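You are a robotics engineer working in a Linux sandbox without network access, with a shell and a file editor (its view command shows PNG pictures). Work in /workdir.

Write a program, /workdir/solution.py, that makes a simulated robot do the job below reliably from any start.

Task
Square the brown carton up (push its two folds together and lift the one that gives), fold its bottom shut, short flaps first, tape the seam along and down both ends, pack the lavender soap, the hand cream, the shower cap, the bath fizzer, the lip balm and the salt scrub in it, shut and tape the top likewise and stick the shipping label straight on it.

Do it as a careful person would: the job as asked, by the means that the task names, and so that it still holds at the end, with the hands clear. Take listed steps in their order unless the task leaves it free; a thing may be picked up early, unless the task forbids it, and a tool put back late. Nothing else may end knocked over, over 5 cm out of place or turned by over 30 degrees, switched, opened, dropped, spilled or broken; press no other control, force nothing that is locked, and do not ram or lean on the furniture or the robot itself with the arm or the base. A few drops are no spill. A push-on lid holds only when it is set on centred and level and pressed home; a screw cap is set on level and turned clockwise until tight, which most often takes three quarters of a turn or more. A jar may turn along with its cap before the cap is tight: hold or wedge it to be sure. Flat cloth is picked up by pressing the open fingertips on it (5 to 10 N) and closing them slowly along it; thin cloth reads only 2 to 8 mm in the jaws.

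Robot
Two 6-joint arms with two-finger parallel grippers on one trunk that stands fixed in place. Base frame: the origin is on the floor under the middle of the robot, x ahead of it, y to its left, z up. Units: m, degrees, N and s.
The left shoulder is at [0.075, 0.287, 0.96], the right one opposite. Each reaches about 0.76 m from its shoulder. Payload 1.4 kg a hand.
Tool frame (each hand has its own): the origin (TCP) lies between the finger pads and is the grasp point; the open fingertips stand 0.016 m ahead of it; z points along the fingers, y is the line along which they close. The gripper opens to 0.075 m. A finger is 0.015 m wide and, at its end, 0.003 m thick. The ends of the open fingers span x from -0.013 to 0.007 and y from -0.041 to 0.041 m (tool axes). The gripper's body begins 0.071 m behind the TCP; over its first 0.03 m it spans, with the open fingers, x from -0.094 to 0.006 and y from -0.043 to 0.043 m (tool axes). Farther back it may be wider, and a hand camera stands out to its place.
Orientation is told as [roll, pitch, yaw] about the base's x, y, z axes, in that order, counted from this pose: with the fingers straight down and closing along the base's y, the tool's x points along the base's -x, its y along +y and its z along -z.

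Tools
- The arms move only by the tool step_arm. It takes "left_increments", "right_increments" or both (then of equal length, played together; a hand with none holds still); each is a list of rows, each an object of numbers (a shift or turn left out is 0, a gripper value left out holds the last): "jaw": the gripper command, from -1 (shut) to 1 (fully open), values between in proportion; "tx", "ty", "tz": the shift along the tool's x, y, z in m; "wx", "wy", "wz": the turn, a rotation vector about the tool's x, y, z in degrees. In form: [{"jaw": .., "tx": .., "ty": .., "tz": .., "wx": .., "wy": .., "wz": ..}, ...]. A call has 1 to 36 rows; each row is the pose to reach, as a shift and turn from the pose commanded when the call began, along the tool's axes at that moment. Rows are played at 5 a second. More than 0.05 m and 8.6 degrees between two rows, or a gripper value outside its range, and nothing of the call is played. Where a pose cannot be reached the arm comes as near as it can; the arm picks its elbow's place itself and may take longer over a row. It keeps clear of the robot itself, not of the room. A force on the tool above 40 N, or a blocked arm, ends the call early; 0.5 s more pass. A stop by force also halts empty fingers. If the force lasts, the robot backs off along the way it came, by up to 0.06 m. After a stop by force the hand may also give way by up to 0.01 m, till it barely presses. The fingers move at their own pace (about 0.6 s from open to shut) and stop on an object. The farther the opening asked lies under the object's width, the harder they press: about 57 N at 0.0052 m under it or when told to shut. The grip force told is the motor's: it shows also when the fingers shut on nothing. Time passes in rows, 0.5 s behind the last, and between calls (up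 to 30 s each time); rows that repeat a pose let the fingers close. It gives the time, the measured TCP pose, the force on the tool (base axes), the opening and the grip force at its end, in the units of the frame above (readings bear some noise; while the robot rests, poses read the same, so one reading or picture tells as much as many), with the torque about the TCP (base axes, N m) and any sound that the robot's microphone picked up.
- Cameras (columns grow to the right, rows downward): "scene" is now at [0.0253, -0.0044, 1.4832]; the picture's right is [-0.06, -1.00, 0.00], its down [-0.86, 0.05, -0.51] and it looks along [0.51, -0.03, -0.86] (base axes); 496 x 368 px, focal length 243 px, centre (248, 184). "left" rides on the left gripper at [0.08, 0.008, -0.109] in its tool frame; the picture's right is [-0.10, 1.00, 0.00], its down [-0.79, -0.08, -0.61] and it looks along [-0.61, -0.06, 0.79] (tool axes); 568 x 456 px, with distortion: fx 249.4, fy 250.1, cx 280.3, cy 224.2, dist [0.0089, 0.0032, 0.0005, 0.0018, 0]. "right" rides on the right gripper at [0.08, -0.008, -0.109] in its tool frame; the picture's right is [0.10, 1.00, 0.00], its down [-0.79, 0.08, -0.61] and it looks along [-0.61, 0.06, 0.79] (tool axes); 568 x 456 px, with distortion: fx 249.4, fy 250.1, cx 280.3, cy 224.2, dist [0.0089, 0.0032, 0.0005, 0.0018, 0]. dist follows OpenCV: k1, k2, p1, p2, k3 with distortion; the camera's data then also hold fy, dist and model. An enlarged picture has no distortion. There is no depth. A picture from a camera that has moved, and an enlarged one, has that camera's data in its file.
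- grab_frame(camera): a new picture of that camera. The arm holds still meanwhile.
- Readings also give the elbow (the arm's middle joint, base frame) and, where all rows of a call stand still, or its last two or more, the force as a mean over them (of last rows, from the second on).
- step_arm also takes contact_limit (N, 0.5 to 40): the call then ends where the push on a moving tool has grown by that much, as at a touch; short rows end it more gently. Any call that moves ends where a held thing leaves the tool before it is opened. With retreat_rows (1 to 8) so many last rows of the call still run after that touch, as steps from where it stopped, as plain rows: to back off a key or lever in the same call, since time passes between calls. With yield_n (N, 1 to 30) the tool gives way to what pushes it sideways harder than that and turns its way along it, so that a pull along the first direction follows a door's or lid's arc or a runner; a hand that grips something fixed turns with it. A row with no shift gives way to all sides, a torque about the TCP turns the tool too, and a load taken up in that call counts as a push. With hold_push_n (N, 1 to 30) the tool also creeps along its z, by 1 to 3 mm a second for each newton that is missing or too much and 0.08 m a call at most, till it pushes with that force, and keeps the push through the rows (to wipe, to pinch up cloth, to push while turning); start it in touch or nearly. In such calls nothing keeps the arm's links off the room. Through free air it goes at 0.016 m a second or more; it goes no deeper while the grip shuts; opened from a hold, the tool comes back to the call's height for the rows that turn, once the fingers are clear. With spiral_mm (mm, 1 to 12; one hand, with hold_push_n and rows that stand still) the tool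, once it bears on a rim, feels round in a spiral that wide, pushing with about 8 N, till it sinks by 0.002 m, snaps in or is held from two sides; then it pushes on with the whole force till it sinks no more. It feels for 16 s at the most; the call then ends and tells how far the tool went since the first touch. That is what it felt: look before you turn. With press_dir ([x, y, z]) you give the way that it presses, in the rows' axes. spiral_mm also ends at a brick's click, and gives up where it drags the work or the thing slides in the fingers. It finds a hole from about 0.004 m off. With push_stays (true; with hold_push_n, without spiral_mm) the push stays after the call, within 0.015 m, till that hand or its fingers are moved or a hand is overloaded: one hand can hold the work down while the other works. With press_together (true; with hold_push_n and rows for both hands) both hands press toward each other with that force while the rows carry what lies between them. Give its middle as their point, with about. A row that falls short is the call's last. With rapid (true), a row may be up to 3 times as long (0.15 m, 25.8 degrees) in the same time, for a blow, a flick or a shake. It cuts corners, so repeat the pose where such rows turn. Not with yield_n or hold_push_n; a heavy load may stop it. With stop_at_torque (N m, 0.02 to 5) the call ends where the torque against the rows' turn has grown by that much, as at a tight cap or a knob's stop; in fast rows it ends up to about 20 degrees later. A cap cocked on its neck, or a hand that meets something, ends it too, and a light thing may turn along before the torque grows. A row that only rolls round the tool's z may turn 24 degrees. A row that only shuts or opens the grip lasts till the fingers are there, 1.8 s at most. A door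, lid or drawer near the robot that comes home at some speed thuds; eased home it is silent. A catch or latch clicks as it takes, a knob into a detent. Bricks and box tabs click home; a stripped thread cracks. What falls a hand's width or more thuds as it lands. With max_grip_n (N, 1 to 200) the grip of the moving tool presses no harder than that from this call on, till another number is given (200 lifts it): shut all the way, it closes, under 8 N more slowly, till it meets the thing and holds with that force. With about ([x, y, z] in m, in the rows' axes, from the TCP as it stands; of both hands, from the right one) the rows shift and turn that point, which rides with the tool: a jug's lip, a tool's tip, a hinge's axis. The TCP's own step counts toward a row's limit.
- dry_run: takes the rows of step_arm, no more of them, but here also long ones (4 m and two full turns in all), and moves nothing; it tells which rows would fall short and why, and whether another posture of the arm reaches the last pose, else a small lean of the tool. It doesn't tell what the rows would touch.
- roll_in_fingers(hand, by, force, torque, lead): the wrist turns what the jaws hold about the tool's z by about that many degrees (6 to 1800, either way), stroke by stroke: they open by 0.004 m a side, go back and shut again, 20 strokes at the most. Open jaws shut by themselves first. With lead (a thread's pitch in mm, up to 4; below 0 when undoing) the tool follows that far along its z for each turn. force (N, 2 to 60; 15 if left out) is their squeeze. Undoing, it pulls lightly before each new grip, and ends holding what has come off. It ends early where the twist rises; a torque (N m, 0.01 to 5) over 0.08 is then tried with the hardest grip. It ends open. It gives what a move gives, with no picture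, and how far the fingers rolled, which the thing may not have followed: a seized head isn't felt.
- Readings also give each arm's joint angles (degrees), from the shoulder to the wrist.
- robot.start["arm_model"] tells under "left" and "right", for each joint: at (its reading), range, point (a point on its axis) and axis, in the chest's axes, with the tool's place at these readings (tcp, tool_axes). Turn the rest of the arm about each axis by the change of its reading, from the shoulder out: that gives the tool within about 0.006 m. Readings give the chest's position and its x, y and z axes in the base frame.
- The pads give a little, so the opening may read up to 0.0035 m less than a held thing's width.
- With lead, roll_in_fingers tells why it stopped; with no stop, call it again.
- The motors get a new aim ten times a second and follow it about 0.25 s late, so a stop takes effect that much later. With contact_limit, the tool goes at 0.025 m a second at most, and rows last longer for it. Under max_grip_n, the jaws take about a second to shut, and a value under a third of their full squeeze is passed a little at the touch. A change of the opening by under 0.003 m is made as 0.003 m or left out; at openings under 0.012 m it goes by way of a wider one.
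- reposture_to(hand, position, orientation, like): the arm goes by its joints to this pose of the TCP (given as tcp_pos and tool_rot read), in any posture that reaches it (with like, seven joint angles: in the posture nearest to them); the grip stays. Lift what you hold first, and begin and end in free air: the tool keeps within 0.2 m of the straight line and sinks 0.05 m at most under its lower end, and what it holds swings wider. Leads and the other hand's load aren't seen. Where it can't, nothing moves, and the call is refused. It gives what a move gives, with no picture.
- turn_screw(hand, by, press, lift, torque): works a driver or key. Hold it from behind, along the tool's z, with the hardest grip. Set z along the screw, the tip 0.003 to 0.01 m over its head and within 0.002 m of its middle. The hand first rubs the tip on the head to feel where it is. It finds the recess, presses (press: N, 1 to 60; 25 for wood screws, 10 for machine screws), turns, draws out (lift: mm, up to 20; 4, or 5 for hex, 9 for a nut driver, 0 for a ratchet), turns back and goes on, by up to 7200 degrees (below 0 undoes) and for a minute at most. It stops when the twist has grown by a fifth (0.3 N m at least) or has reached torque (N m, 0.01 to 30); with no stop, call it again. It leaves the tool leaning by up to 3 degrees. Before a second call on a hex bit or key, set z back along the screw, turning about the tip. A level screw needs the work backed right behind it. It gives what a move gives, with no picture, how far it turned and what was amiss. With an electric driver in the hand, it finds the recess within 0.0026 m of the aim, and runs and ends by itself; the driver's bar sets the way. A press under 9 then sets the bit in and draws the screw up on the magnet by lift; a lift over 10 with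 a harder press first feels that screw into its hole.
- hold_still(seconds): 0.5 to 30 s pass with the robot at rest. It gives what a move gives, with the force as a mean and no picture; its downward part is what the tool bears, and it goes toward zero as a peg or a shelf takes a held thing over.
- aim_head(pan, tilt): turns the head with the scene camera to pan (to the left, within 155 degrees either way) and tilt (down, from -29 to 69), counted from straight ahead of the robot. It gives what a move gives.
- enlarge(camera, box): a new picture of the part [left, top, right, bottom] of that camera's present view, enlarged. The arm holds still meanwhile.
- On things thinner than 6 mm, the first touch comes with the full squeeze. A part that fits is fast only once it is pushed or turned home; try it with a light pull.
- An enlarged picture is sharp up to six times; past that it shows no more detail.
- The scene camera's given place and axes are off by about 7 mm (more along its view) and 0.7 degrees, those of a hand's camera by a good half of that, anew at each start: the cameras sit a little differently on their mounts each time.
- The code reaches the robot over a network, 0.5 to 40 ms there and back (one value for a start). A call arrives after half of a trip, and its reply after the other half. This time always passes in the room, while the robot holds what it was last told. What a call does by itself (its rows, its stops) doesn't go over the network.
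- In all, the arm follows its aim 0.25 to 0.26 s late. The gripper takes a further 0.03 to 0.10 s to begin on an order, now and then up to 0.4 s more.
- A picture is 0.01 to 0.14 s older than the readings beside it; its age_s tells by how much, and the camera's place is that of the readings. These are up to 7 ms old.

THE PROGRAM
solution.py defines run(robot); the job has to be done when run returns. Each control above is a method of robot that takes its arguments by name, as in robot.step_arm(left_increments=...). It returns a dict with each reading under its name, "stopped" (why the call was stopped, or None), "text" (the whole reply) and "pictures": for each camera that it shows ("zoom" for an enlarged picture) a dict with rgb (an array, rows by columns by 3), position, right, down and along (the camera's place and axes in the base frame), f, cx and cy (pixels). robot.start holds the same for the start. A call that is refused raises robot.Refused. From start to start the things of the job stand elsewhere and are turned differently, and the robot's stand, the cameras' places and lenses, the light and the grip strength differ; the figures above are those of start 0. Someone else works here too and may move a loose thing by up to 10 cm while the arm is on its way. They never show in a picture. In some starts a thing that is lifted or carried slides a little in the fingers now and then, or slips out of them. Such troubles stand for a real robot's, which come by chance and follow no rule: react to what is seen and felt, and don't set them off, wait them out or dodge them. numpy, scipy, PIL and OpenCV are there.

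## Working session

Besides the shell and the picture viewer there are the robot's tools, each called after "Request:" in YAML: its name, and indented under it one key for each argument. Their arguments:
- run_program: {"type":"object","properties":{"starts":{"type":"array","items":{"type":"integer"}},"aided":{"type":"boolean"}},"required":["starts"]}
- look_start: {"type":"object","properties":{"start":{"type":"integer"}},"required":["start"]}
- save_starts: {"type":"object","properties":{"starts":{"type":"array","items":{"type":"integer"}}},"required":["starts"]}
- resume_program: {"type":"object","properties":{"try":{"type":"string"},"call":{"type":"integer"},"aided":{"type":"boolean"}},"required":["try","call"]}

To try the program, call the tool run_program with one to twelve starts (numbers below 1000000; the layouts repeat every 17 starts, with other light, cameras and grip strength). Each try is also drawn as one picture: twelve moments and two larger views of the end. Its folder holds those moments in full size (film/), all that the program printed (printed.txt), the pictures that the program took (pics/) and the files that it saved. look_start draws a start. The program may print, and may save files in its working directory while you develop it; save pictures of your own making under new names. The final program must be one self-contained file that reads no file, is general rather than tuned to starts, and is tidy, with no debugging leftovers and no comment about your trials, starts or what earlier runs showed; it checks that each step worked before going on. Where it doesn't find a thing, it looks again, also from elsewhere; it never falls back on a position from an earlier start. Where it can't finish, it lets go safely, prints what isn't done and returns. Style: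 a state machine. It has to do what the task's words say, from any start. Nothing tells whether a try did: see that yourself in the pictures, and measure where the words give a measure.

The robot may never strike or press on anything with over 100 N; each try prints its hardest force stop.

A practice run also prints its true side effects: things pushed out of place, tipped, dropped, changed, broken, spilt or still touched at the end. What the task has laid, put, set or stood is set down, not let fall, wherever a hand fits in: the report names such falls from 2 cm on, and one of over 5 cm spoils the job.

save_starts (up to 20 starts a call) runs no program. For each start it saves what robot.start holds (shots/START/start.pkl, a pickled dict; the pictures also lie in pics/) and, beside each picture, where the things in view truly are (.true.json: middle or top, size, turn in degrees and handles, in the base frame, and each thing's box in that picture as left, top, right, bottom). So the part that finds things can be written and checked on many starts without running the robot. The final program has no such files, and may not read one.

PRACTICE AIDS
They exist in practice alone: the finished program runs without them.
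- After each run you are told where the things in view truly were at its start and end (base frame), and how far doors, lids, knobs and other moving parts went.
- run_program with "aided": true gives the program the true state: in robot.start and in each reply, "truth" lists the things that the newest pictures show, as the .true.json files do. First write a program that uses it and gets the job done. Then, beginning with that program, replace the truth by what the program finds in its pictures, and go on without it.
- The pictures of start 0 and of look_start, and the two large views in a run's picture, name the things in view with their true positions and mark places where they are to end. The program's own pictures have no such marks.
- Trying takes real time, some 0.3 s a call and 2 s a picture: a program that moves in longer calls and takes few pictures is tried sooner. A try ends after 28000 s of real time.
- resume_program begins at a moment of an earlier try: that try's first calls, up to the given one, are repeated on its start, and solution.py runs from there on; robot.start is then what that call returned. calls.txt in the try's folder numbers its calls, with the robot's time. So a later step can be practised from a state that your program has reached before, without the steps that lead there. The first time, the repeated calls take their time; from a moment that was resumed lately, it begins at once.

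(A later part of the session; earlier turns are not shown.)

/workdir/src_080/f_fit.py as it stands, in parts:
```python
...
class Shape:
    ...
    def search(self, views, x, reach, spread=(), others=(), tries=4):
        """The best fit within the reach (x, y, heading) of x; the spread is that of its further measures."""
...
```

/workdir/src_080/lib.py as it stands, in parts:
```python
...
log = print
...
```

```bash
cd /workdir; cat src/o_job.py src/k_tape.py
```

```text
# ----------------------------------------------------------------- the job

class Job:
    """A state machine. Each state does one step and checks it; the next one follows from what is seen and what has been done."""

    STEPS = {'calibrate': 'measuring the cameras and arms', 'survey': 'finding the things', 'lay_out': 'making room round the carton',
             'square': 'squaring the carton up', 'overbend': 'bending its walls square', 'stand': 'standing it on end',
             'ready_gun': 'laying the tape gun ready', 'near_flap': 'folding the first short flap', 'far_flap': 'folding the second short flap',
             'right_flap': 'folding the first long flap', 'left_flap': 'folding the second long flap', 'tape': 'taping the seam',
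             'tip_over': 'tipping the carton over', 'set_upright': 'setting it upright',
             'pack': 'packing', 'peel': 'peeling the label off its feeder', 'label': 'laying the label on', 'rub': 'rubbing it down',
             'tidy': 'putting the tape gun back'}
    TRIES = 4

    def __init__(self, g):
        self.g, self.done, self.failures = g, set(), Counter()
        self.retry = 0          # how often the present step has failed
        self.gun_home, self.gun_spot, self.label_axes, self.slides = None, None, None, 0

    def state(self):
        g, carton, done = self.g, self.g.carton, self.done
        top = carton.way == UPRIGHT
        wanted = {'calibrate': 'calibrate' not in done, 'survey': 'survey' not in done}
        if carton.way == LYING:
            wanted |= {'lay_out': 'lay_out' not in done, 'square': carton.angle < 25, 'overbend': carton.angle < 68, 'stand': True}
        wanted |= {'ready_gun': UPRIGHT not in carton.taped and not gun_lies_at(g, self.gun_spot), 'tip_over': carton.way == STANDING and carton.taped,
                   'set_upright': carton.way == SIDEWAYS, 'pack': top and g.goods}
        if carton.way not in carton.taped:
            wanted |= {name: (name, top) not in done for name in ('near_flap', 'far_flap', 'right_flap', 'left_flap', 'tape')}
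        wanted |= {'peel': 'peel' not in done, 'label': g.load['left'] is not EMPTY, 'rub': 'rub' not in done, 'tidy': 'tidy' not in done}
        return next((name for name, needed in wanted.items() if needed), None)

    def run(self):
        while state := self.state():
            self.g.enter(self, state)  # dev
            occasion = state, self.g.carton.way == UPRIGHT, len(self.g.goods)
            self.retry = self.failures[occasion]
            try:
                getattr(self, state)()
            except (Trouble, self.g.robot.Refused) as trouble:
                print(f'Trouble with {self.STEPS[state]}: {trouble}')
                log('TROUBLE', state, trouble); self.g.show()  # dev
                self.failures[occasion] += 1
                if self.g.strict: return  # dev
                self.recover()
                if self.failures[occasion] >= self.TRIES:
                    print(f'Not done: {self.STEPS[state]}, and all that comes after it.')
                    return
        print('The job is done.')

    def attempt(self, step, subject):
        for _ in range(2):
            try:
                return step(subject)
            except (Trouble, self.g.robot.Refused) as trouble:
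                print(f'Trouble while starting afresh: {trouble}')
                log('TROUBLE recover', step.__name__, trouble)  # dev

    def recover(self):
        """Lets go, takes the hands out of the way and looks at everything anew."""
        g = self.g
        for step, h in ((g.let_go, 'left'), (g.let_go, 'right'), (g.park, 'right'), (g.park, 'left')):
            self.attempt(step, h)
        for thing in sorted(g.things, key=lambda thing: thing.lost):
            self.attempt(g.review, thing)

    def see_carton(self):
        self.g.stand_back(*HANDS)
        self.g.look(self.g.carton)
        return self.g.carton

    def calibrate(self):
        self.g.eyes.calibrate()
        self.done.add('calibrate')

    def survey(self):
        self.g.survey()
        self.gun_home = self.g.gun.x
        self.done.add('survey')

    def lay_out(self):
        g = self.g
        goal, cost = squaring_place(g)
        log('   lay out', g.carton.x[:3], best_shift(g), '->', goal, cost)  # dev
        if self.slides == 3 or best_shift(g)[1] < squaring_cost(g, goal[None])[0] + 0.25 * (1 + self.slides):
            self.done.add('lay_out')
            return
        self.slides += 1
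        slide_flat(g, flat(*goal[:3]))
        g.look(g.carton)

    def square(self):
        g = self.g
        push_folds(g, best_shift(g)[0], min(1.4, 1 + 0.2 * self.retry))
        g.look(g.carton)
        if g.carton.angle < 25:
            raise Trouble('the carton has not opened')

    def overbend(self):
        overbend(self.g)
        if self.see_carton().angle < 68:
            raise Trouble('the carton has sprung back too far')

    def stand(self):
        stand_up(self.g, 'right', STANDING, closing_place(self.g, WALL + FLAP) @ pose(HALF[1] * cos(self.g.carton.angle) * X))
        if self.see_carton().way != STANDING:
            raise Trouble('the carton does not stand')

    def ready_gun(self):
        self.gun_spot = gun_place(self.g, self.gun_home)
        move_gun(self.g, self.gun_spot)

    def folded(self, state, which, least):
        carton = self.see_carton()
        if carton.flaps[which] < least:
            raise Trouble('the flap has sprung back')
        self.done.add((state, carton.way == UPRIGHT))

    def near_flap(self):
        crease_short(self.g, NEAR, closing_place(self.g, self.g.carton.rim), 3 * self.retry)
        self.folded('near_flap', NEAR, 45)

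    def far_flap(self):
        crease_short(self.g, FAR, closing_place(self.g, self.g.carton.rim), 3 * self.retry)
        self.folded('far_flap', FAR, 55)

    def right_flap(self):
        crease_first_long(self.g)
        self.folded('right_flap', RIGHT, 15)

    def left_flap(self):
        crease_second_long(self.g)
        self.folded('left_flap', LEFT, 15)

    def tape(self):
        g, carton, hand = self.g, self.g.carton, np.r_[hand_balls(0.02), gun_load(TO_TAPE).balls]
        shut_long(g, swept('left', [gun_pose(carton.frame, x, carton.rim + z, 0) for x, z in ((-0.145, -LEG), (-0.125, 0.02), (-0.075, 0.015))], hand))
        whole = tape(g, LEG + 0.01 * self.retry)
        lift_off(g, 'right')
        g.stand_back('right')
        g.put_back('left')
        carton.taped.add(carton.way)
        self.see_carton()
        if not (whole or self.retry >= 2) or not tape_holds(g):
            carton.taped.remove(carton.way)
            raise Trouble('the tape does not hold the seam shut')

    def tip_over(self):
        g = self.g
        goal = tipping_place(g)
        for tilt in (0, 90):
            if tilt or np.any(gap(g.carton.frame, goal) > (0.02, 6)):
                carry(g, goal, tilt)
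                self.see_carton()
        if g.carton.way == STANDING:
            raise Trouble('the carton has not tipped over')

    def set_upright(self):
        stand_up(self.g, 'left', UPRIGHT, packing_place(self.g))
        if self.see_carton().way != UPRIGHT:
            raise Trouble('the carton does not stand')

    def pack(self):
        g, good = self.g, self.g.goods[0]
        if g.in_carton(good):
            print(f'The {good.name} has fallen into the carton{", as far as can be told" * good.lost}.')
            g.stow(good, good.size.max())
        elif good.lost:
            g.find(good)
        else:
            pack(g, good)
        if not g.goods:
            self.see_carton()

    def peel(self):
        g = self.g
        if g.load['left'] is EMPTY:
            self.label_axes = label_grip(g)
            peel_label(g, self.label_axes)
        g.travel('left', laying_way(g, self.label_axes)[0])
        if find_label(g, g.feeder.frame @ ON_FEEDER, (0.013, 0.013, 6)) is not None:
            g.load['left'], g.feeder.shape = EMPTY, FEEDER
            raise Trouble('the label is still on its feeder')
        self.done.add('peel')

    def label(self):
        lay_label(self.g, self.label_axes)

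    def see_label(self):
        L = find_label(self.g, self.see_carton().frame @ ON_CARTON, (0.04, 0.04, 20))
        if L is None:
            raise Trouble('the label is not seen on the carton')
        return L

    def rub(self):
        rub_label(self.g, self.see_label())
        askew = gap(self.see_label(), self.g.carton.frame)[1]
        if askew > 5:
            print(f'Not done: the label is {askew:.0f} degrees askew.')
        self.done.add('rub')

    def tidy(self):
        move_gun(self.g, self.gun_home)
        for h in HANDS:
            self.g.park(h)
        self.done.add('tidy')
# ------------------------------------------------------------------ taping

LEG = 0.045                # how far the tape goes down each end


def gun_pose(S, x, z, tilt):
    """The left tool with the gun over the seam and its roller at x, z; with no tilt the gun points straight down."""
    return S @ pose([x, 0, z], spin(1, tilt) @ np.column_stack([-Z, -X, Y])) @ TO_TAPE


def closing_place(g, rim):
    """Where the carton is best stood to be folded shut and taped."""
    near, O = V(0.39, 0.02, 32), pose()
    gun = np.r_[hand_balls(0.02), gun_load(TO_TAPE).balls]
    tools = [('left', [gun_pose(O, x, rim + z, tilt)], gun) for x, z, tilt in ((-0.145, -LEG, 0), (-0.11, 0.02, 0), (0.13, -LEG, 62), (0.16, -LEG, 33))]
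    tools += [('left', [bar(O, rim, up)], hand_balls(0)) for up in (0, 0.05)]
    body = Solid((-0.115, -0.08, 0), (0.115, 0.08, 0.075), step=0.025).points

    def cost(rows):
        return crowding(g, g.carton, flat(*rows.T), body, tools) + (((rows - near) / (0.07, 0.1, 14)) ** 2).sum(1)

    return flat(*cheapest(cost, near, (0.025, 0.035, 5))[0])


class Roller:
    """Leads the gun's roller over the faces of the carton; places are (x, z, tilt) in the carton's frame."""

    def __init__(self, g):
        self.g, self.S, self.free = g, g.carton.frame, np.zeros(6)

    def hover(self, *places):
        self.g.forget('left')
        self.g.bias['left'] = self.free
        self.g.move({'left': [gun_pose(self.S, *p) for p in places]}, v=0.05, w=25)
        self.g.settle('left', near=0.003)
        self.free = self.g.bias['left']
        self.g.show(('hover', places[-1]), F=self.g.carton.frame)  # dev

    def roll(self, places, normal, force, pull=1.0):
        g, n, ahead = self.g, self.S[:3, :3] @ V(normal[0], 0, normal[1]), self.S[:3, :3] @ V(normal[1], 0, -normal[0])
        for p in places:
            g.push['left'], g.drag['left'] = -force * n, pull * ahead
            g.follow({'left': gun_pose(self.S, *p)}, v=0.08, w=25, most=5)
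            g.show(np.round(p, 3), F=self.g.carton.frame)  # dev
            if abs(ahead @ g.error('left')) > 0.016:
                self.hover(*[p + off * V(*normal, 0) for off in (0.012, 0.002)])
                if abs(ahead @ g.error('left')) > 0.016:
                    raise Trouble('the roller is caught')

    def feel(self, normal):
        """Takes the place where a face is felt for its true one."""
        n = self.S[:3, :3] @ V(normal[0], 0, normal[1])
        off = n @ self.g.error('left')
        if abs(off) > 0.018:
            raise Trouble('the roller does not meet the carton')
        self.S, self.g.bias['left'] = shifted(self.S, -off * n), self.free

    def land(self, place, normal, force):
        """Presses on a face, harder till the tape is heard to take; gives the force that this needed."""
        self.g.heard = self.g.heard.replace('rip', '')
        for share in (0.5, 1, 1):
            self.roll([place], normal, share * force, 0)
        self.feel(normal)
        for _ in range(3):
            if 'rip' not in self.g.heard:
                force += 1.5
                self.roll([place], normal, force, 0)
                self.feel(normal)
        return force

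    def step_down(self, *places):
        """Goes over the far corner; while the roller stays on top, the carton ends farther on."""
        free = self.free
        for _ in range(3):
            self.hover(*places)
            if self.g.error('left')[2] > -0.008:
                return
            self.S, self.free = shifted(self.S, 0.007 * self.S[:3, 0]), free
        raise Trouble('the roller is caught')


def bring_gun(g, S, x, z):
    """Takes the gun to a place off the carton's near end. If it turns in the fingers on the way, it is laid down and taken anew."""
    options = [[shifted(gun_pose(S, x, z + up, 0), y * S[:3, 1])] for y in (0.05, 0.035, 0.02, 0) for up in (0.02, 0.05)]
    for _ in range(3):
        take_gun(g, TO_TAPE)
        load = g.load['left']
        T = options[choose(g, 'left', options, hand=np.r_[hand_balls(0.02), load.balls], cost=np.linspace(0, 0.5, 8))][0]
        above = shifted(T, Z * (TABLE + g.carton.rim + 0.055 - at(T, load.point)[2]))
        for goal in (about(above, SHOULDER['left'], Z, 48), above, T):
            g.travel('left', goal)
        slip = gun_slip(g)
        if np.linalg.norm(at(slip, load.point) - load.point) < 0.014:
            return
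        load.home = load.home @ inv(slip)
        g.put_back('left')
    raise Trouble('the tape gun does not stay put in the fingers')


def tape(g, leg):
    """Lays tape up the near end, along the seam and down the far end, and cuts it; tells whether it has stayed in one piece."""
    rim, gun, near, above, far = g.carton.rim, Roller(g), (-1, 0), (0, 1), (1, 0)
    end, top, low = HALF[0] + CARD + ROLLER, rim + CARD + ROLLER, rim + CARD - leg
    bring_gun(g, gun.S, -end - 0.022, low)
    gun.hover((-end - 0.018, low, 0))
    g.heard = ''
    force = gun.land((-end, low, 0), near, 6.5)
    g.snap(at(gun.S, Z * rim))  # dev
    gun.roll([(-end, z, 0) for z in np.linspace(low, rim - 0.018, 1 + round(leg / 0.018))[1:]], near, force)
    gun.feel(near)
    gun.roll([(-end, rim - 0.006, 0)], near, 3.5)
    gun.hover((-end + 0.003, top, 0), (-0.108, top + 0.002, 0), (-0.092, top, 0))
    gun.land((-0.09, top - 0.001, 0), above, 7)
    gun.roll([(-0.076, top, 0)], above, 9, 0)
    g.snap(at(gun.S, Z * rim))  # dev
    step_aside(g)
    gun.roll([(x, top, np.interp(x, (-0.062, 0.02, 0.098), (0, 30, 62))) for x in np.linspace(-0.062, 0.098, 9)], above, 9.5)
    gun.roll([(0.106, top, 62)], above, 3.5)
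    gun.step_down((end + 0.003, top - 0.003, 62), (end + 0.004, rim - 0.016, 62))
    force, low = gun.land((end, rim - 0.016, 62), far, 7), low + 0.008
    gun.roll([(end, z, 62) for z in (*np.linspace(rim - 0.016, low, 1 + round(leg / 0.02))[1:], low)], far, force)
    g.snap(at(gun.S, Z * rim))  # dev
    whole, g.heard = 'snap' not in g.heard, ''
    for out, tilt, force in ((0.001, 50, 6.5), (0.003, 42, 7), (0.005, 38, 8), (0.007, 34, 9), (0.011, 27, 9)):
        if 'snap' not in g.heard:
            gun.roll([(end + out, low, tilt)], far, force, 0)
    gun.hover((end + 0.035, low, 30), (end + 0.04, rim + 0.05, 35))
    if 'snap' not in g.heard:
        gun.hover((end, rim + 0.09, 15))
    log('   whole', whole)  # dev
    return whole


def tape_holds(g):
    """Whether a strip, redder than the card beside it, runs all along the seam and down both ends."""
    S, top, end = g.carton.frame, g.carton.rim + CARD, HALF[0] + CARD
    legs = [[(x, 0, top - down) for down in (0.009, 0.017, 0.025)] for x in (-end, end)]
    near = g.close_up(g.carton)
    far = g.look_from('left', at(S, legs[1][1]), S[:3, :3] @ V(-1, 0, -0.7), 0.2)
    for view, line in ((near, [(x, 0, top) for x in np.linspace(-0.095, 0.095, 12)]), (near, legs[0]), (far, legs[1])):
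        strip, left, right = (view.colour(at(S, line + y * Y)) for y in (0, 0.052, -0.052))
        red, _, blue = (2 * strip / (left + right)).T
        log('   tape', (blue / red).round(2), red.round(2))  # dev
        if np.sum((blue > 0.75 * red) | (red < 0.6)) > 1:
            return False
    return True


def holding_pose(g, blocks=(), other=None, cost=0.0):
    """The right tool with its tips on the shut carton, beside the seam."""
    S, rim = g.carton.frame, g.carton.rim
    options = [[tip(at(S, [0.01, -0.058, rim + 0.008]), R)] for R in POSTURES]
    return options[choose(g, 'right', options, [[block(S, (-0.115, -0.08, 0), (0.115, 0.08, rim)), *blocks]], other=other, cost=cost)][0]


def hold_down(g, T):
    g.follow({'right': shifted(T, 0.006 * Z)}, v=0.05)
    g.push['right'] = -24 * Z
    g.follow({'right': [T, T]}, v=0.04)


def lift_off(g, h, height=0.04):
    g.relax(h)
    g.move({h: shifted(g.aim[h], height * Z)}, v=0.07)


def step_aside(g):
    """The right hand leaves the seam to the roller and holds the carton down beside it."""
    lane = block(g.carton.frame, (-0.3, -GUN_HALF, g.carton.rim + 0.02), (0.4, 0.1, 0.6))
    T = holding_pose(g, [lane], cost=(3 - (POSTURES * g.aim['right'][:3, :3]).sum((1, 2))) / 2)
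    lift_off(g, 'right', 0.025)
    g.move({'right': shifted(T, 0.025 * Z)}, v=0.1, width={'right': 0})
    hold_down(g, T)
```

```bash
cd /workdir; cat src/lib.py; python3 - <<'E'
import re,glob
for f in sorted(glob.glob('runs/07[5-9]*/log.txt')+glob.glob('runs/08*/log.txt')):
    st=''
    for l in open(f):
        if l.startswith('=='): st=l.split()[1]
        m=re.search(r'\[(\d+)\] see carton: (.*) r(\S+) n(\d+).*\| true (.*)',l)
        if m:
            a=list(map(float,m[2].split())); t=list(map(float,m[5].split()))
            d=[abs(x-y) for x,y in zip(a[4:8],t[4:8])]
            if any(v>15 for v in d) and float(m[3])>0.4 and st not in('survey','lay_out','square','overbend'): print(f.split('/')[1],st,l.strip()[:130])
E
```

```text
import glob, json
for f in sorted(glob.glob('/workdir/src/[a-z]_*.py')) + ['/workdir/src/dev_rig.py']: exec(open(f).read())
exec(open('/workdir/dev/tools.py').read().split('\n', 1)[1])
log = print
def as_view(d):
    v = View.__new__(View); v.__dict__.update(d); v.nearest = None; v.tints = {}; return v
def cal(run):
    views, shots, mount = pickle.load(open(f'/workdir/runs/{run}/cal.pkl', 'rb')); return [as_view(v) for v in views], shots, mount
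def sheet(ims, cols, scale=1, f='/workdir/pics/m.png'):
    H, W = max(i.shape[0] for i in ims), max(i.shape[1] for i in ims); out = np.zeros((H * -(-len(ims) // cols), W * cols, 3), np.uint8)
    for k, i in enumerate(ims): out[k // cols * H:, k % cols * W:][:i.shape[0], :i.shape[1]] = i
    save(f, cv2.resize(out, None, fx=scale, fy=scale, interpolation=cv2.INTER_AREA))
class FakeG:
    def correct(self, h, shift, zero): SHIFT[h] += shift; ZERO[h] += zero
def recal(run):
    for h in HANDS: SHIFT[h] *= 0; ZERO[h] *= 0
    views, shots, mount = cal(run); e = Eyes.__new__(Eyes); e.g = FakeG(); e.mount = mount; e.whole = as_view(views[0].__dict__); e.solve(views, shots)
    for v, T in zip(views, [e.whole.T] * 4 + [fk(h, q + ZERO[h]) @ e.mount[h] for h, q in shots]): v.T, v.eye = T, T[:3, 3]
    e.views = views; return e
def six(D): return f'{(D[:3,3]*1000).round(1)} {np.degrees(rotvec(D[:3,:3])).round(2)}'
def gauge(views,T):
    tr=truths(T); items=[]; names=[n for n in ('gun','carton','tray','feeder') if n in tr]
    for v in views:
        for n in names:
            shape,y=tr[n]; k=shape.visible(v,y,[tr[m] for m in names if m!=n]); k[::2]=False
            if k.sum()>20: items.append((v,*[a[0] for a in shape.points(y[None],k)]))
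    rng=np.random.default_rng(0); g=np.zeros(6); w=V(*[.006]*3,*[.012]*3); C=pose([.45,.1,.75])
    for blur in np.geomspace(.01,.001,14):
        rows=g+w*rng.normal(size=(250,6)); G=np.array([C@nudge(r)@inv(C) for r in rows]); RT=G[:,:3,:3].transpose(0,2,1)
        tot=sum(v.match(p@RT+G[:,None,:3,3],d@RT,blur).sum(1) for v,p,d in items); b=rows[np.argsort(-tot)[:20]]; g,w=b.mean(0),.7*b.std(0)+.4*w
    return C@nudge(g)@inv(C),six(nudge(g)),(tot.max()/sum(len(p) for _,p,_ in items)).round(2)

def survey(run):
    views, truth, head, mount, zero = pickle.load(open(f'/workdir/runs/{run}/survey.pkl', 'rb')); return [as_view(v) for v in views], truth
def overlay(view, *pairs, scale=2, crop=False):
    im = cv2.resize(view.rgb, None, fx=scale, fy=scale, interpolation=cv2.INTER_CUBIC); allp = []
    for shape, x in pairs:
        seen = shape.visible(view, V(*x)); P, D = shape.points(V(*x)[None], seen)
        if not seen.any(): continue
        for p, m in zip((view.pixel(P[0]) + .5) * scale - .5, view.match(P, D, 0)[0]):
            cv2.circle(im, tuple((p * 8).round().astype(int)), 9, (0, 255, 0) if m > .3 else (255, 0, 255), -1, cv2.LINE_AA, 3); allp.append(p)
    if crop and allp:
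        lo, hi = np.maximum(np.min(allp, 0) - 25, 0).astype(int), (np.max(allp, 0) + 25).astype(int); im = im[lo[1]:hi[1], lo[0]:hi[0]]
    return np.ascontiguousarray(im)
def survey2(run):
    vs, T, hs, G, c = pickle.load(open(f'/workdir/runs/{run}/survey2.pkl', 'rb')); return [as_view(v) for v in vs], T, [as_view(v) for v in hs], G
def best_views(views, shape, x, n):
    return sorted(views, key=lambda v: -shape.visible(v, x).sum() / np.linalg.norm(v.eye - V(*x[:2], TABLE)))[:n]
HEAD11 = nudge(np.r_[V(10.7, -9, 15.7) / 1000, np.radians([-.73, .52, -.14])])
def old_views(run):
    tr = [(n, T) for n, k, T in each(run, 'truth') if k == 'enlarge']; fs = sorted(glob.glob(f'/workdir/runs/{run}/pics/*zoom.png'))[-len(tr):]
    st = {d['n']: d for d in each(run, 'states')} if os.path.exists(f'/workdir/runs/{run}/states.pkl') else {}
    for (n, T), f in zip(tr, fs):
        pic = load(f); arms = np.zeros((0, 3)), np.zeros(0)
        if n - 1 in st: arms = [np.concatenate(p) for p in zip(*[swept(h, [shifted(st[n - 1]['aim'][h], V(.01, -.002, .004))], hand_balls(.03)) for h in HANDS])]
        yield n, View(pic, given_pose(pic) @ HEAD11, arms), T
def fits(run):
    for n, name, way, x0, x, true, vs in each(run, 'fits'):
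        yield n, name, way, x0, x, true, [as_view(dict(T=T, eye=T[:3, 3], f=f, c=c, arms=arms, rgb=cv2.imdecode(png, 1))) for T, f, c, arms, png in vs]
075_start10 pack [575] see carton: 366 1 28 90 -5 2 -1 32 r0.63 n275 | true 361 1 27 90 -6 1 -1 0
075_start11 right_flap [313] see carton: 401 31 27 89 84 -1 43 40 r0.66 n472 (240) (241) | true 401 30 28 89 85 -2 87 nan
075_start11 left_flap [335] see carton: 403 31 28 88 88 48 42 40 r0.65 n443 (221) (221) | true 401 30 28 89 87 45 87 nan
075_start11 pack [603] see carton: 366 7 28 90 -4 2 0 19 r0.66 n261 | true 364 5 28 90 -4 1 -1 0
075_start5 tape [388] see carton: 444 17 31 92 90 90 90 90 r0.65 n345 | true 442 17 32 92 89 53 89 nan
076_start0 right_flap [269] see carton: 427 17 32 86 70 -0 47 -7 r0.71 n244 | true 426 16 32 88 66 -1 65 -6
076_start15 far_flap [230] see carton: 364 83 31 85 -0 1 63 14 r0.56 n1044 | true 361 82 32 86 -0 -1 67 -4
076_start2 far_flap [212] see carton: 367 55 29 86 -0 2 65 16 r0.62 n520 | true 364 55 29 86 -0 0 67 -2
076_start2 right_flap [249] see carton: 399 64 31 86 66 3 45 1 r0.70 n245 | true 396 65 31 87 66 -1 65 -1
076_start2 tape [390] see carton: 409 80 42 80 38 78 81 84 r0.44 n234 | true 415 69 34 88 90 90 90 90
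076_start2 tape [391] see carton: 418 69 34 86 40 32 82 59 r0.50 n520 | true 415 69 34 88 90 90 90 90
076_start6 right_flap [703] see carton: 410 24 36 90 90 -1 52 40 r0.66 n368 (187) (188) | true 405 23 36 88 88 -2 84 40
076_start6 left_flap [705] see carton: 410 25 36 90 91 -0 51 40 r0.71 n341 | true 405 23 36 88 88 -2 84 40
076_start6 left_flap [726] see carton: 409 24 35 90 89 47 48 40 r0.63 n341 (165) (165) | true 406 23 36 89 87 46 87 40
076_start6 tape [728] see carton: 409 24 35 90 89 48 48 40 r0.65 n250 | true 406 23 36 89 87 46 87 40
076_start6 tape [840] see carton: 411 12 36 90 29 84 72 75 r0.61 n156 | true 407 10 35 89 90 90 90 90
079_start12 pack [582] see carton: 376 24 10 90 93 6 0 -3 r0.61 n406 | true 373 24 10 90 -4 6 0 -3
079_start12 pack [609] see carton: 374 24 10 90 95 7 2 -4 r0.64 n246 | true 373 24 10 90 -4 6 0 -3
079_start3 right_flap [338] see carton: 384 92 32 86 66 3 49 -10 r0.69 n253 | true 384 89 32 87 65 -0 65 -7
079_start3 right_flap [799] see carton: 412 99 40 90 90 -0 45 41 r0.65 n371 (185) (184) | true 409 96 40 90 88 -1 84 41
079_start3 left_flap [801] see carton: 412 99 40 90 91 -0 44 41 r0.64 n348 | true 409 96 40 90 88 -1 84 41
079_start4 tape [412] see carton: 408 13 33 88 88 87 78 25 r0.72 n217 | true 405 12 33 89 90 90 90 90
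079_start4 pack [707] see carton: 357 1 28 90 -8 2 8 21 r0.60 n266 | true 354 -2 28 90 -8 1 7 1
079_start7 right_flap [260] see carton: 424 1 34 86 66 -0 59 25 r0.74 n233 | true 423 1 34 87 64 -1 68 1
080_start12 right_flap [767] see carton: 420 74 36 90 69 -6 86 0 r0.70 n175 | true 416 73 36 90 67 -6 70 -2
081_start21 pack [614] see carton: 367 3 28 90 -6 2 -2 20 r0.61 n294 | true 364 -1 28 90 -6 1 -1 1
081_start30 right_flap [244] see carton: 398 55 30 88 5 -0 53 2 r0.71 n265 | true 396 57 31 87 65 -1 66 0
081_start30 pack [534] see carton: 330 30 17 90 66 3 1 -0 r0.64 n272 | true 328 28 16 90 -6 1 0 0
081_start30 right_flap [672] see carton: 413 55 34 90 38 0 54 2 r0.72 n179 | true 406 55 35 90 67 0 70 -0
081_start31 pack [468] see carton: 384 26 38 90 -5 2 -1 42 r0.71 n305 | true 381 24 38 90 -6 1 0 0
081_start31 pack [629] see carton: 337 -2 37 90 -5 1 -1 94 r0.66 n315 | true 333 -3 37 90 -6 0 -1 -1
081_start33 tape [427] see carton: 465 26 38 87 90 69 80 53 r0.75 n266 | true 465 26 38 89 88 53 88 53
```

```bash
cd /workdir; cat src/j_flaps.py; grep -n "confirm\|still_there\|\.look(" src/[a-z]_*.py | cut -c1-140
```

```text
# ------------------------------------------------------- folding the flaps

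def off_flap(g, h, T):
    """The pose over a flap from which the open fingers can go round it to T."""
    ends = [shifted(about(T, tip_of(T), T[:3, 1], deg), Z * 0.04) for deg in range(-30, 31, 5)]
    return ends[choose(g, h, [[blend(T, E, 0.5), E] for E in ends], width=0.035, other=g.body(OTHER[h]), cost=np.abs(np.linspace(-0.3, 0.3, 13)))]


def pinch(g, h, which, slide, keep_clear):
    """Takes hold of a standing long flap, in a way that still suits after a slide of the carton."""
    F = flap_frame(g.carton.squared(which), g.carton.rim, which, 0)
    keys = [(x, slope, flip) for x in np.arange(-0.085, 0.04, 0.015) for slope in range(-50, 51, 5) for flip in (90, -90)]
    holds = np.array([F @ tip([CARD / 2, x, FLAP - 0.025], spin(0, slope) @ spin(2, flip) @ DOWN) for x, slope, flip in keys])
    cost = 2 * lack(ik(h, holds)[1], 12) + V(*[(x / 0.25) ** 2 + (slope / 120) ** 2 for x, slope, _ in keys])
    best = choose(g, h, (slide @ holds)[:, None], width=0.01, other=keep_clear, cost=cost)
    log('   pinch', keys[best])  # dev
    above = off_flap(g, h, holds[best])
    g.travel(h, above, width=0.035)
    moved = g.confirm(g.carton, slack=0.012)
    g.follow({h: [moved @ above, moved @ holds[best]]}, v=0.05)
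    g.grip(h, 0)
    g.show('pinch', [h])  # dev
    if not 0.0015 < g.width(h) < 0.007:
        raise Trouble('the flap is not between the fingers')
    g.relax(h)
    g.push[h] = -3 * Z


def release(g, h):
    """Lets go of a pinched flap and draws the fingers off it."""
    g.relax(h)
    g.grip(h, 0.035)
    g.move({h: off_flap(g, h, g.aim[h])}, v=0.08)


def splay(g, h, which):
    """Bends a long flap outward, so that the short flaps can pass it."""
    F = flap_frame(g.carton.squared(which), g.carton.rim, which, 0)
    pinch(g, h, which, about(pose(), F[:3, 3], F[:3, 1], 24), g.body(OTHER[h]))
    g.push[h] = np.zeros(3)
    for T in [about(g.aim[h], F[:3, 3], F[:3, 1], deg) for deg in (12, 24, 24, 6)]:
        g.follow({h: T}, hold=[OTHER[h]], most=8)
        g.show('splay', F=g.carton.frame); g.snap(F[:3, 3])  # dev
    release(g, h)


SHORT = {-22: 0, -12: 0, -3: 1, 5: 4, 13: 5, 22: 5, 32: 5, 45: 4, 60: 3, 75: 3, 90: 3, 105: 3, 119: 3, 131: 3}   # a short flap's angles and forces


def short_path(g, h, which, S, other=None):
    """Tool poses and openings with which the fingertips bend a short flap well past square, and poses for the way back.

    While nothing else keeps the carton square, the tips start apart: they turn the skewed end wall square
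    before the flap's corners can catch on the long flaps."""
    carton, steps = g.carton, V(*SHORT)
    rim, opposite = carton.rim, min(carton.flaps[(which + 2) % 4], 62)
    steps[0] -= max(0, 90 - carton.angle)
    widths = 0.032 * (steps < 50) * (carton.way == STANDING and opposite < 45)
    frames = [flap_frame(S, rim, which, a) for a in steps]
    points = [at(F, [0.005, np.interp(a, (65, 110), (-0.038, 0)), np.interp(a, (75, 105), (0.057, 0.054))]) for a, F in zip(steps, frames)]
    holder = [] if other else [block(S @ flat(0, 0, 90 * which, 0), (-0.11, -0.3, rim + 0.1), (0.02, -0.03, rim + 0.35))]
    scenes = [carton_blocks(S, rim, np.roll((max(a, -10) + (20 if a < 50 else 5), 0, opposite, 0), which)) + holder for a in steps]

    def off_face(k, R):
        y = R[:, :, 1] @ frames[max(k, 2)][:3, :3]
        return (widths[k] > 0) * ((y[:, 0] / 0.2) ** 2 + (np.maximum(np.abs(y[:, 2]) - 0.35, 0) / 0.1) ** 2)

    path = trace(g, h, points, scenes, other, widths, off_face)
    for k in np.flatnonzero(widths):
        y, n = path[k][:3, 1], frames[max(k, 2)][:3, 0]
        path[k] = about(path[k], points[k], np.cross(n, y), np.degrees(np.arcsin(y @ n)))
    return path, widths, [shifted(T, (points[-1] - p) * (1, 1, 0)) for T, p in zip(path[11:5:-1], points[11:5:-1])]


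def crease_short(g, which, goal, doubt):
    """One hand holds a long flap, and by it slides the carton to the goal; the other bends a short flap so far that it stays half shut."""
    carton, (h, holder, wall) = g.carton, ('left', 'right', RIGHT) if which == FAR else ('right', 'left', LEFT)
    slide, in_the_way = goal @ inv(carton.squared(wall)), carton.flaps[(wall + 2) % 4] + doubt > 2
    pinch(g, holder, wall, slide, swept(h, short_path(g, h, which, goal)[0][1::2], hand_balls(0.02)))
    if np.any(gap(goal, carton.squared(wall)) > (0.015, 5)):
        g.push[holder] = np.zeros(3)
        g.follow({holder: [blend(pose(), slide, s) @ g.aim[holder] for s in (0.25, 0.5, 0.75, 1, 1)]}, v=0.05, w=20, most=5)
        g.relax(holder)
        g.push[holder] = -3 * Z
        carton.expect(frame=slide @ carton.frame)
        g.look(carton)
    if in_the_way:
        splay(g, h, (wall + 2) % 4)
    S = carton.squared(wall)
    path, widths, back = short_path(g, h, which, S, g.body(holder))
    check(h, path[:8], width=widths[0], other=g.body(holder))  # dev
    g.travel(h, path[0], width=widths[0])
    g.settle(h)
    carton.expect(frame=S, angle=90 if carton.way == UPRIGHT else 88, flaps={which: 67})
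    for k, (deg, force) in list(enumerate(SHORT.items()))[1:]:
        if widths[k] < widths[k - 1]:
            g.grip(h, 0)
        g.drag[h] = -force * flap_frame(S, carton.rim, which, deg)[:3, 0]
        g.follow({h: path[k]}, hold=[holder], most=6)
        if deg in (13, 45, 60, 75, 105, 131): g.show(deg, F=S)  # dev
        if deg in (32, 131): g.snap(at(S, Z * carton.rim))  # dev
        if np.linalg.norm(g.error(h)) > 0.022:
            g.relax(*HANDS)
            g.move({h: path[k - 1::-1]}, v=0.08)
            raise Trouble('the flap is caught')
    g.relax(*HANDS)
    g.move({h: back}, v=0.1)
    g.stand_back(h)
    release(g, holder)


def bar(S, rim, up=0.0, lean=8, y=0.022):
    """The left tool with the slanting edge of its shut fingers lying along the seam."""
    R = S[:3, :3] @ spin(0, -lean) @ axes([cos(50), 0, -sin(50)], x=Z)
    return tip(at(S, [0.058, y, rim + up]), R)


NOTCH = V(-0.03, 0, -0.016)   # on the slanting edge of the shut fingers
SWING = {8: 18, 16: 18, 24: 15, 33: 11, 42: 8, 52: 6, 64: 5, 75: 5, 86: 5}   # a long flap's angles, and the force at each


def edge_path(S, rim, which, x, start, azimuth, lean):
    """Tool poses that come down on a long flap's edge with the fingers' slanting edge and swing it shut."""
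    R, path = spin(2, azimuth) @ spin(0, lean) @ axes([-cos(48), 0, -sin(48)], x=Z), []
    for a in (start, *SWING):
        edge = at(flap_frame(S, rim, which, a), [CARD / 2, x if which == RIGHT else -x, FLAP + 0.001])
        path.append(pose(edge, flap_frame(S, rim, which, max(-10, a - 80))[:3, :3] @ R) @ pose(-NOTCH))
    return [shifted(path[0], 0.035 * Z), shifted(path[0], 0.008 * Z)] + path


def plan_edge(g, h, which, places, other, angles):
    S, rim, start = g.carton.frame, g.carton.rim, np.clip(g.carton.flaps[which], -10, 5)
    keys = [(x, az, lean) for x in places for az in range(-60, 61, 5) for lean in range(-30, 31, 10)]
    options = [edge_path(S, rim, which, x, start, az, lean) for x, az, lean in keys]
    cost = V(*[(az / 150) ** 2 + (lean / 80) ** 2 for _, az, lean in keys])
    return options[choose(g, h, [P[:9] for P in options], [carton_blocks(S, rim, angles)], other=other, cost=cost)]


def crease_long(g, h, path, midway=lambda: None):
    """Bends a long flap flat and lets it come back. The force is steep, so that the light carton neither slides nor tips."""
    g.follow({h: path[1]}, v=0.06)
    g.settle(h)
    for T, (deg, force) in zip(path[2:], [(0, 12), *SWING.items()]):
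        g.push[h] = -force * Z
        g.move({h: T}, v=0.05)
        if deg == 52:
            midway()
        if deg in (24, 52, 86): g.show(deg, F=g.carton.frame)  # dev
        if deg in (52, 86): g.snap(tip_of(T))  # dev
    g.push[h] = np.zeros(3)
    g.move({h: path[-2:5:-1] + [shifted(path[6], Z * up) for up in (0.01, 0.04)]}, v=0.06)


def face_arc(S, rim, which, x, start, reach=0.054):
    """The way of a fingertip that presses a creased long flap flat."""
    along = x if which == RIGHT else -x
    return np.array([at(flap_frame(S, rim, which, a), [0.006, along, reach]) for a in np.linspace(start - 16, 90, 7)])


def crease_first_long(g):
    """The left fingers hold both short flaps down till the right long flap is over them."""
    S, rim = g.carton.frame, g.carton.rim
    path = plan_edge(g, 'right', RIGHT, (0.05, 0.065, 0.08), swept('left', [bar(S, rim, up) for up in (-0.008, 0.01)], hand_balls(0)), [None] * 4)
    g.travel('right', path[0], width=0)
    g.travel('left', bar(S, rim, 0.05, 10, 0.015), width=0)
    g.still_there(g.carton)
    g.follow({'left': [bar(S, rim, 0.03, 8, 0.018), bar(S, rim, 0.01), bar(S, rim, -0.008)]}, v=0.05)
    g.show('bar', F=S); g.snap(at(S, Z * rim))  # dev
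    g.carton.expect(flaps={FAR: 80, NEAR: 80, RIGHT: 32})

    def leave():
        options = [[shifted(bar(S, rim, up, 8 + lean * up / 0.12, 0.022 + y * (up / 0.12) ** 2), -back * up * S[:3, 0]) for up in (0.01, 0.04, 0.08, 0.12)]
                   for lean in (10, 20, 30, 40) for y in (0.02, 0.04, 0.06) for back in (0, 0.25, 0.5)]
        g.move({'left': options[choose(g, 'left', options, [carton_blocks(S, rim, (None, 0, None, 52))], other=g.body('right'))]}, v=0.08)
        g.stand_back('left')

    crease_long(g, 'right', path, leave)


def crease_second_long(g):
    path = plan_edge(g, 'left', LEFT, (-0.04, 0, 0.04), g.body('right'), [None, None, None, g.carton.flaps[RIGHT]])
    g.travel('left', path[0], width=0)
    g.still_there(g.carton)
    g.carton.expect(flaps={LEFT: 42})
    crease_long(g, 'left', path)


def shut_long(g, keep_clear):
    """Presses both long flaps flat and leaves the right hand on them, with a finger on each."""
    S, rim, start = g.carton.frame, g.carton.rim, np.clip(g.carton.flaps, 25, 60)
    turns = [S[:3, :3] @ spin(2, across) @ spin(1, lean) @ DOWN for across in range(30, 51, 5) for lean in range(-60, -29, 5)]
    widths, arc = [0.042 / abs(R[:, 1] @ S[:3, 1]) for R in turns], face_arc(S, rim, RIGHT, 0.08, start[RIGHT]) + 0.004 * Z
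    options = [[tip(p + R[:, 1] * np.sign(R[:, 1] @ S[:3, 1]) * (width + 0.003) / 2, R) for p in arc] for R, width in zip(turns, widths)]
    best = choose(g, 'right', options, [[block(S, (-0.115, -0.08, 0), (0.115, 0.08, rim))]], 0.06, keep_clear,
                  V(*[R[2, 2] / 3 for R in turns]))
    scenes = [carton_blocks(S, rim, (None, a + 8, None, start[RIGHT])) for a in np.linspace(start[LEFT], 90, 7)]
    paths = {'right': options[best]}
    paths['left'] = trace(g, 'left', face_arc(S, rim, LEFT, -0.05, start[LEFT]), scenes, swept('right', options[best][-1:], hand_balls(widths[best])))
    for h, which, width, force in (('left', LEFT, 0, 9), ('right', RIGHT, widths[best], 19)):
        g.travel(h, paths[h][0], width=width)
        if h == 'left':
            g.still_there(g.carton)
        g.settle(h)
        g.move({h: paths[h][1:]}, v=0.05)
        g.push[h] = -force * Z
        g.follow({h: paths[h][-1:] * 2})
        g.carton.x[4 + which] = 90
        g.show('shut', F=S); g.snap(at(S, Z * rim))  # dev
    g.relax('left')
    g.carton.x[4:8] = 90
    g.back_off('left')
    g.follow({'right': paths['right'][-1:] * 2})


src/h_bench.py:205:    def confirm(self, thing, hand=None, slack=0.008):
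src/h_bench.py:208:        self.look(thing, hand, hidden=hand is None)
src/h_bench.py:213:    def still_there(self, thing):
src/h_bench.py:214:        """Like confirm, where the arms hide so much that the earlier measures are the better ones."""
src/h_bench.py:216:        self.confirm(thing, slack=0.015)
src/h_bench.py:309:                return self.look(thing)
src/i_square.py:81:    g.confirm(g.carton, slack=0.015)
src/i_square.py:102:    moved = g.confirm(g.carton)
src/i_square.py:146:    g.still_there(g.carton)
src/i_square.py:184:    g.confirm(carton)
src/j_flaps.py:19:    moved = g.confirm(g.carton, slack=0.012)
src/j_flaps.py:86:        g.look(carton)
src/j_flaps.py:166:    g.still_there(g.carton)
src/j_flaps.py:183:    g.still_there(g.carton)
src/j_flaps.py:202:            g.still_there(g.carton)
src/k_gun.py:49:    g.confirm(g.gun, 'left', 0.02)
src/k_gun.py:130:    g.look(g.gun, 'left')
src/l_flip.py:63:    g.confirm(g.carton)
src/m_pack.py:53:    g.confirm(good, 'right', 0.02)
src/m_pack.py:87:    g.look(g.carton)
src/m_pack.py:94:    g.confirm(g.carton)
src/n_label.py:37:    g.confirm(g.feeder, 'left', 0.015)
src/n_label.py:64:    g.still_there(g.carton)
src/n_label.py:84:    g.still_there(g.carton)
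src/o_job.py:69:        self.g.look(self.g.carton)
src/o_job.py:90:        g.look(g.carton)
src/o_job.py:95:        g.look(g.carton)
```

```bash
cd /workdir; sed -n 196,300p runs/081_start33/log.txt | cut -c1-190; cat /tmp/tl.py
```

```text
      [355] snap 420 1 34 90 86 43 86 32
[358] 86 l [  7 -34 185] e[ 1 -6  8] 3d F[  3   0 -13] w0 | r [-285 -222  241] e[ 0  0 -3] 0d F[0 0 0] w0
      [359] snap 419 5 34 89 90 90 90 32
      [363] see carton: 419 5 34 88 90 47 85 32 r0.72 n397 (228) (203) | true 417 5 34 89 nan 45 86 32
== tape call 363 t 460 cpu 86
   choose shut_long right 28 room 31 clear 17 apart 29
   trace left 0.0 46/43 46/39 47/35 47/31 46/26 45/21 44/16
      [365] see carton: 419 6 34 87 89 44 85 31 r0.73 n285 | true 417 5 34 89 87 45 86 32
[369] shut l [-49  20 183] e[ 1 -1  1] 1d F[ 0 -2 -9] w0 | r [-286 -211  241] e[ 0  0 -3] 0d F[ 0 -1 -1] w0
      [370] snap 425 -2 35 89 90 90 90 32
[378] shut l [-50  20 182] e[ 0 -1  0] 1d F[ 1 -1 -7] w0 | r [ 53   4 185] e[-1  3 -1] 1d F[  1   0 -19] w66
      [379] snap 425 -2 35 89 90 90 90 90
   choose back_off left 8 room 46 clear 20 apart 42
      [384] see tape gun: 513 446 -56 r0.81 n177 | true 512 444 -55
[387] gun l [447 494 749] e[ 0  1 -1] 0d F[ 1  1 -2] w22
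   slip [-9 -1] -5.3 rate [ 0.82 74.  ] roller [-1  0  7]
   choose bring_gun left 0 room 29 clear 60 apart 60
   slip [-5  0] -1.4 rate [ 0.79 73.  ] roller [ 0  0 -1]
[396] ('hover', (np.float64(-0.1435), 0.1345, 0)) l [-144    1  134] e[ 0  1 -1] 0d F[-1 -3  1] w22 | r [ 51   2 185] e[-3  1 -1] 1d F[  0   1 -18] w66
[397] [-0.126  0.134  0.   ] l [-123    0  135] e[3 0 0] 1d F[4 2 1] w22 | r [ 51   2 185] e[-3  1 -1] 1d F[  0   0 -18] w66
[398] [-0.126  0.134  0.   ] l [-125   -1  135] e[ 1 -1  0] 1d F[ 5 -3  1] w22 | r [ 51   2 185] e[-3  1 -1] 1d F[  0   0 -19] w66
[399] [-0.126  0.134  0.   ] l [-126   -1  135] e[ 0 -1  0] 1d F[ 7  2 -1] w22 | r [ 51   2 185] e[-3  1 -1] 1d F[  0   0 -18] w66
[400] [-0.126  0.134  0.   ] l [-126   -1  136] e[ 0 -1  1] 2d F[ 7  1 -1] w22 | r [ 51   2 185] e[-3  1 -1] 1d F[  0   0 -18] w66
[401] [-0.126  0.134  0.   ] l [-109    1  139] e[17  1  4] 4d F[6 0 2] w22 | r [ 51   2 185] e[-3  1 -1] 1d F[ -1   0 -18] w66
[402] [-0.126  0.134  0.   ] l [-76   3 139] e[33  3  4] 7d F[8 3 0] w22 | r [ 51   2 185] e[-3  1 -1] 1d F[  1  -1 -18] w66
TROUBLE tape the roller does not meet the carton
[402]  l [355 -35 879] e[26 21  4] 7d F[5 6 0] w22 | r [460  35 925] e[-3 -1 -1] 1d F[  2   0 -18] w66
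   choose back_off left 18 room 35 clear -12 apart 33
   choose back_off right 4 room 38 clear 21 apart 60
      [413] see label feeder: 639 268 4 r0.90 n205 | true 643 271 5
      [414] see carton: 455 18 38 77 1 52 90 85 r0.53 n366 | true 466 28 38 90 nan nan nan nan
      [415] see carton: 465 26 38 88 89 72 84 53 r0.70 n770 (265) (420) | true 466 28 38 90 nan nan nan nan
      [416] see tray: 461 -323 37 r0.83 n165 
      [417] see leaflet: 795 29 2 r0.81 n238 
      [418] see lavender soap: 473 -422 40 0 0 0 r0.92 n116 | true 476 -424 40
      [419] see hand cream: 435 -346 34 0 0 0 r0.90 n125 | true 437 -347 34
      [420] see salt scrub: 554 -355 0 0 0 0 r0.80 n67 | true 558 -358 37
      [421] see shower cap: 368 -291 40 0 0 0 r0.89 n98 | true 370 -291 40
      [422] see bath fizzer: 460 -221 -55 0 0 0 r0.92 n88 | true 462 -222 34
      [423] see lip balm: 513 -283 0 0 0 0 r0.66 n58 | true 520 -285 37
      [424] see lip balm: 512 -282 0 0 0 0 r0.64 n116 (56) (57) | true 520 -285 37
      [425] see tape gun: 508 442 -56 r0.82 n275 
== tape call 425 t 549 cpu 102
   choose shut_long right 28 room 15 clear 17 apart 16
   trace left 0.0 51/40 51/37 51/33 51/29 51/24 50/20 49/16
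      [427] see carton: 465 26 38 87 90 69 80 53 r0.75 n266 | true 465 26 38 89 88 53 88 53
[431] shut l [-49  19 183] e[ 1 -2  1] 0d F[ 0 -2 -7] w0 | r [-682 -291  244] e[ 1 -3  0] 1d F[1 1 0] w66
      [432] snap 469 22 38 88 90 90 90 53
[436] shut l [-49  19 182] e[ 1 -2  0] 0d F[-1  2 -7] w0 | r [ 52   6 185] e[-2  5 -1] 1d F[  0  -1 -18] w66
      [437] snap 469 22 38 88 90 90 90 90
   choose back_off left 8 room 52 clear 20 apart 40
      [442] see tape gun: 511 446 -57 r0.82 n178 | true 509 445 -56
[448] gun l [445 497 750] e[-1  2  0] 0d F[2 1 0] w22
   slip [-10   0] -5.5 rate [ 0.81 75.  ] roller [-1  0  8]
   choose bring_gun left 0 room 29 clear 60 apart 60
   slip [-7  0] -2.7 rate [ 0.8 74. ] roller [0 0 2]
[457] ('hover', (np.float64(-0.1435), 0.1245, 0)) l [-143    0  126] e[0 0 1] 0d F[0 1 0] w22 | r [ 52   2 184] e[-2  1 -2] 1d F[  0  -1 -19] w66
[458] [-0.126  0.124  0.   ] l [-124    1  125] e[2 1 0] 1d F[4 4 0] w22 | r [ 52   2 184] e[-2  1 -2] 1d F[  0   0 -20] w66
[459] [-0.126  0.124  0.   ] l [-126    1  125] e[0 1 0] 1d F[5 1 2] w22 | r [ 52   2 184] e[-2  1 -2] 1d F[  1   0 -20] w66
[460] [-0.126  0.124  0.   ] l [-127    0  124] e[-1  0  0] 1d F[ 5 -3  1] w22 | r [ 52   2 184] e[-2  1 -2] 1d F[  0  -1 -20] w66
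[461] [-0.126  0.124  0.   ] l [-127    0  124] e[0 0 0] 1d F[ 8  2 -2] w22 | r [ 52   2 184] e[-2  1 -2] 1d F[  0  -1 -20] w66
[462] [-0.126  0.124  0.   ] l [-111    1  127] e[16  1  2] 4d F[7 3 0] w22 | r [ 52   2 184] e[-2  1 -2] 1d F[  1   0 -18] w66
[463] [-0.126  0.124  0.   ] l [-80   3 128] e[31  3  4] 7d F[ 7 -1  0] w22 | r [ 52   2 184] e[-2  1 -2] 1d F[  0   0 -19] w66
TROUBLE tape the roller does not meet the carton
[463]  l [400 -20 868] e[23 22  4] 7d F[6 4 0] w22 | r [505  59 924] e[-2  0 -2] 1d F[  0   0 -19] w66
   choose back_off left 3 room 27 clear -19 apart 37
   choose back_off right 11 room 23 clear 19 apart 60
      [475] see label feeder: 639 268 4 r0.82 n205 | true 643 271 5
      [476] see carton: 497 42 41 79 89 75 93 83 r0.56 n350 | true 505 49 41 90 nan nan nan nan
      [477] see tray: 461 -323 37 r0.83 n165 
      [478] see leaflet: 795 29 2 r0.77 n237 
      [479] see lavender soap: 473 -422 40 0 0 0 r0.92 n116 | true 476 -424 40
      [480] see hand cream: 435 -346 34 0 0 0 r0.90 n125 | true 437 -347 34
      [481] see salt scrub: 554 -355 0 0 0 0 r0.79 n67 | true 558 -358 37
      [482] see shower cap: 368 -291 40 0 0 0 r0.90 n98 | true 370 -291 40
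      [483] see bath fizzer: 460 -221 -55 0 0 0 r0.92 n88 | true 462 -222 34
      [484] see lip balm: 513 -283 0 0 0 0 r0.66 n58 | true 520 -285 37
      [485] see lip balm: 513 -282 0 0 0 0 r0.64 n116 (56) (57) | true 520 -285 37
      [486] see tape gun: 505 442 -57 r0.83 n275 
== tape call 486 t 648 cpu 114
   choose shut_long right 28 room 1 clear 17 apart 4
   trace left 0.0 30/37 30/34 30/31 30/27 30/23 30/20 30/16
      [488] see carton: 503 51 43 86 90 56 89 53 r0.75 n194 | true 504 48 41 88 88 53 88 53
[495] shut l [-50  21 180] e[ 0  0 -2] 0d F[ 0  2 -7] w0 | r [-735 -239  242] e[ 0 -1 -2] 1d F[1 0 1] w66
      [496] snap 509 45 42 88 90 90 90 53
[504] shut l [-50  21 180] e[ 0  0 -2] 0d F[-1  1 -7] w0 | r [ 51   7 184] e[-3  6 -2] 3d F[  2  -1 -20] w66
      [505] snap 509 45 42 88 90 90 90 90
   choose back_off left 14 room 29 clear 18 apart 40
      [510] see tape gun: 508 445 -57 r0.82 n176 | true 506 444 -57
[513] gun l [443 494 750] e[0 0 0] 0d F[-3 -2 -2] w22
   slip [-10  -1] -5.8 rate [ 0.82 74.  ] roller [-2  0  9]
   choose bring_gun left 0 room 30 clear 60 apart 60
   slip [-11  -2] -7.4 rate [ 0.77 77.  ] roller [-3  0 13]
[522] ('hover', (np.float64(-0.1435), 0.11449999999999999, 0)) l [-144    1  113] e[-1  1 -1] 1d F[-1 -1 -1] w22 | r [ 51   4 185] e[-2  3 -1] 1d F[  0   0 -19] w66
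[523] [-0.126  0.114  0.   ] l [-114    1  115] e[12  1  1] 3d F[3 3 0] w22 | r [ 51   4 185] e[-2  3 -1] 1d F[  0   0 -19] w66
[524] [-0.126  0.114  0.   ] l [-116    0  115] e[10  0  0] 1d F[ 6  0 -1] w22 | r [ 51   4 185] e[-2  3 -1] 1d F[  1   0 -19] w66
[525] [-0.126  0.114  0.   ] l [-116    0  115] e[9 0 0] 1d F[6 1 1] w22 | r [ 51   4 185] e[-2  3 -1] 1d F[  1  -1 -20] w66
[526] [-0.126  0.114  0.   ] l [-117    0  114] e[-1  0  0] 1d F[ 6 -2  0] w22 | r [ 51   4 185] e[-2  3 -1] 1d F[  1   0 -20] w66
[527] [-0.126  0.114  0.   ] l [-101    0  117] e[16  0  3] 4d F[ 5  0 -1] w22 | r [ 51   3 184] e[-2  3 -2] 1d F[  0  -1 -19] w66
[528] [-0.126  0.114  0.   ] l [-70   1 121] e[31  1  6] 7d F[ 7 -2  0] w22 | r [ 52   3 184] e[-2  2 -2] 1d F[  0   0 -18] w66
TROUBLE tape the roller does not meet the carton
[528]  l [444  -3 861] e[23 22  6] 7d F[7 3 0] w22 | r [534  79 924] e[-3  0 -2] 1d F[  0   0 -18] w66
   choose back_off left 4 room 25 clear -18 apart 34
TROUBLE recover let_go there is no free way for the left arm
   choose back_off left 3 room 18 clear -19 apart 60
import re,sys,glob
for d in sorted(glob.glob('/workdir/runs/079*')+glob.glob('/workdir/runs/08*')):
    L=open(d+'/log.txt').read().split('\n'); out=None; h=''
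    for l in L:
        if l.startswith('== '):
            if out: print(d[-11:],' '.join(out)); 
            out=[] if l.startswith('== tape') else None
        if out is None: continue
        if 'heard:' in l: h=('R' if 'rip' in l else '')+('S' if 'snap' in l else ''); continue
        m=re.match(r"\[\d+\] (\(?'?hover.*?\)\)|\[.*?\]) l \[ *(-?\d+) +(-?\d+) +(-?\d+)\] e\[.*?\] \d+d F\[ *(-?\d+) +(-?\d+) +(-?\d+)\]",l)
        if m:
            x,y,z,fx,fy,fz=map(int,m.groups()[1:]); hov='hover' in m.group(1)
            if hov: out.append(f'| {x},{z}{h}:')
            elif abs(x)>118: out.append(f'{x},{z}/{fx}{h}')
            else: out.append(f'{-fz}{h}')
            h=''
```

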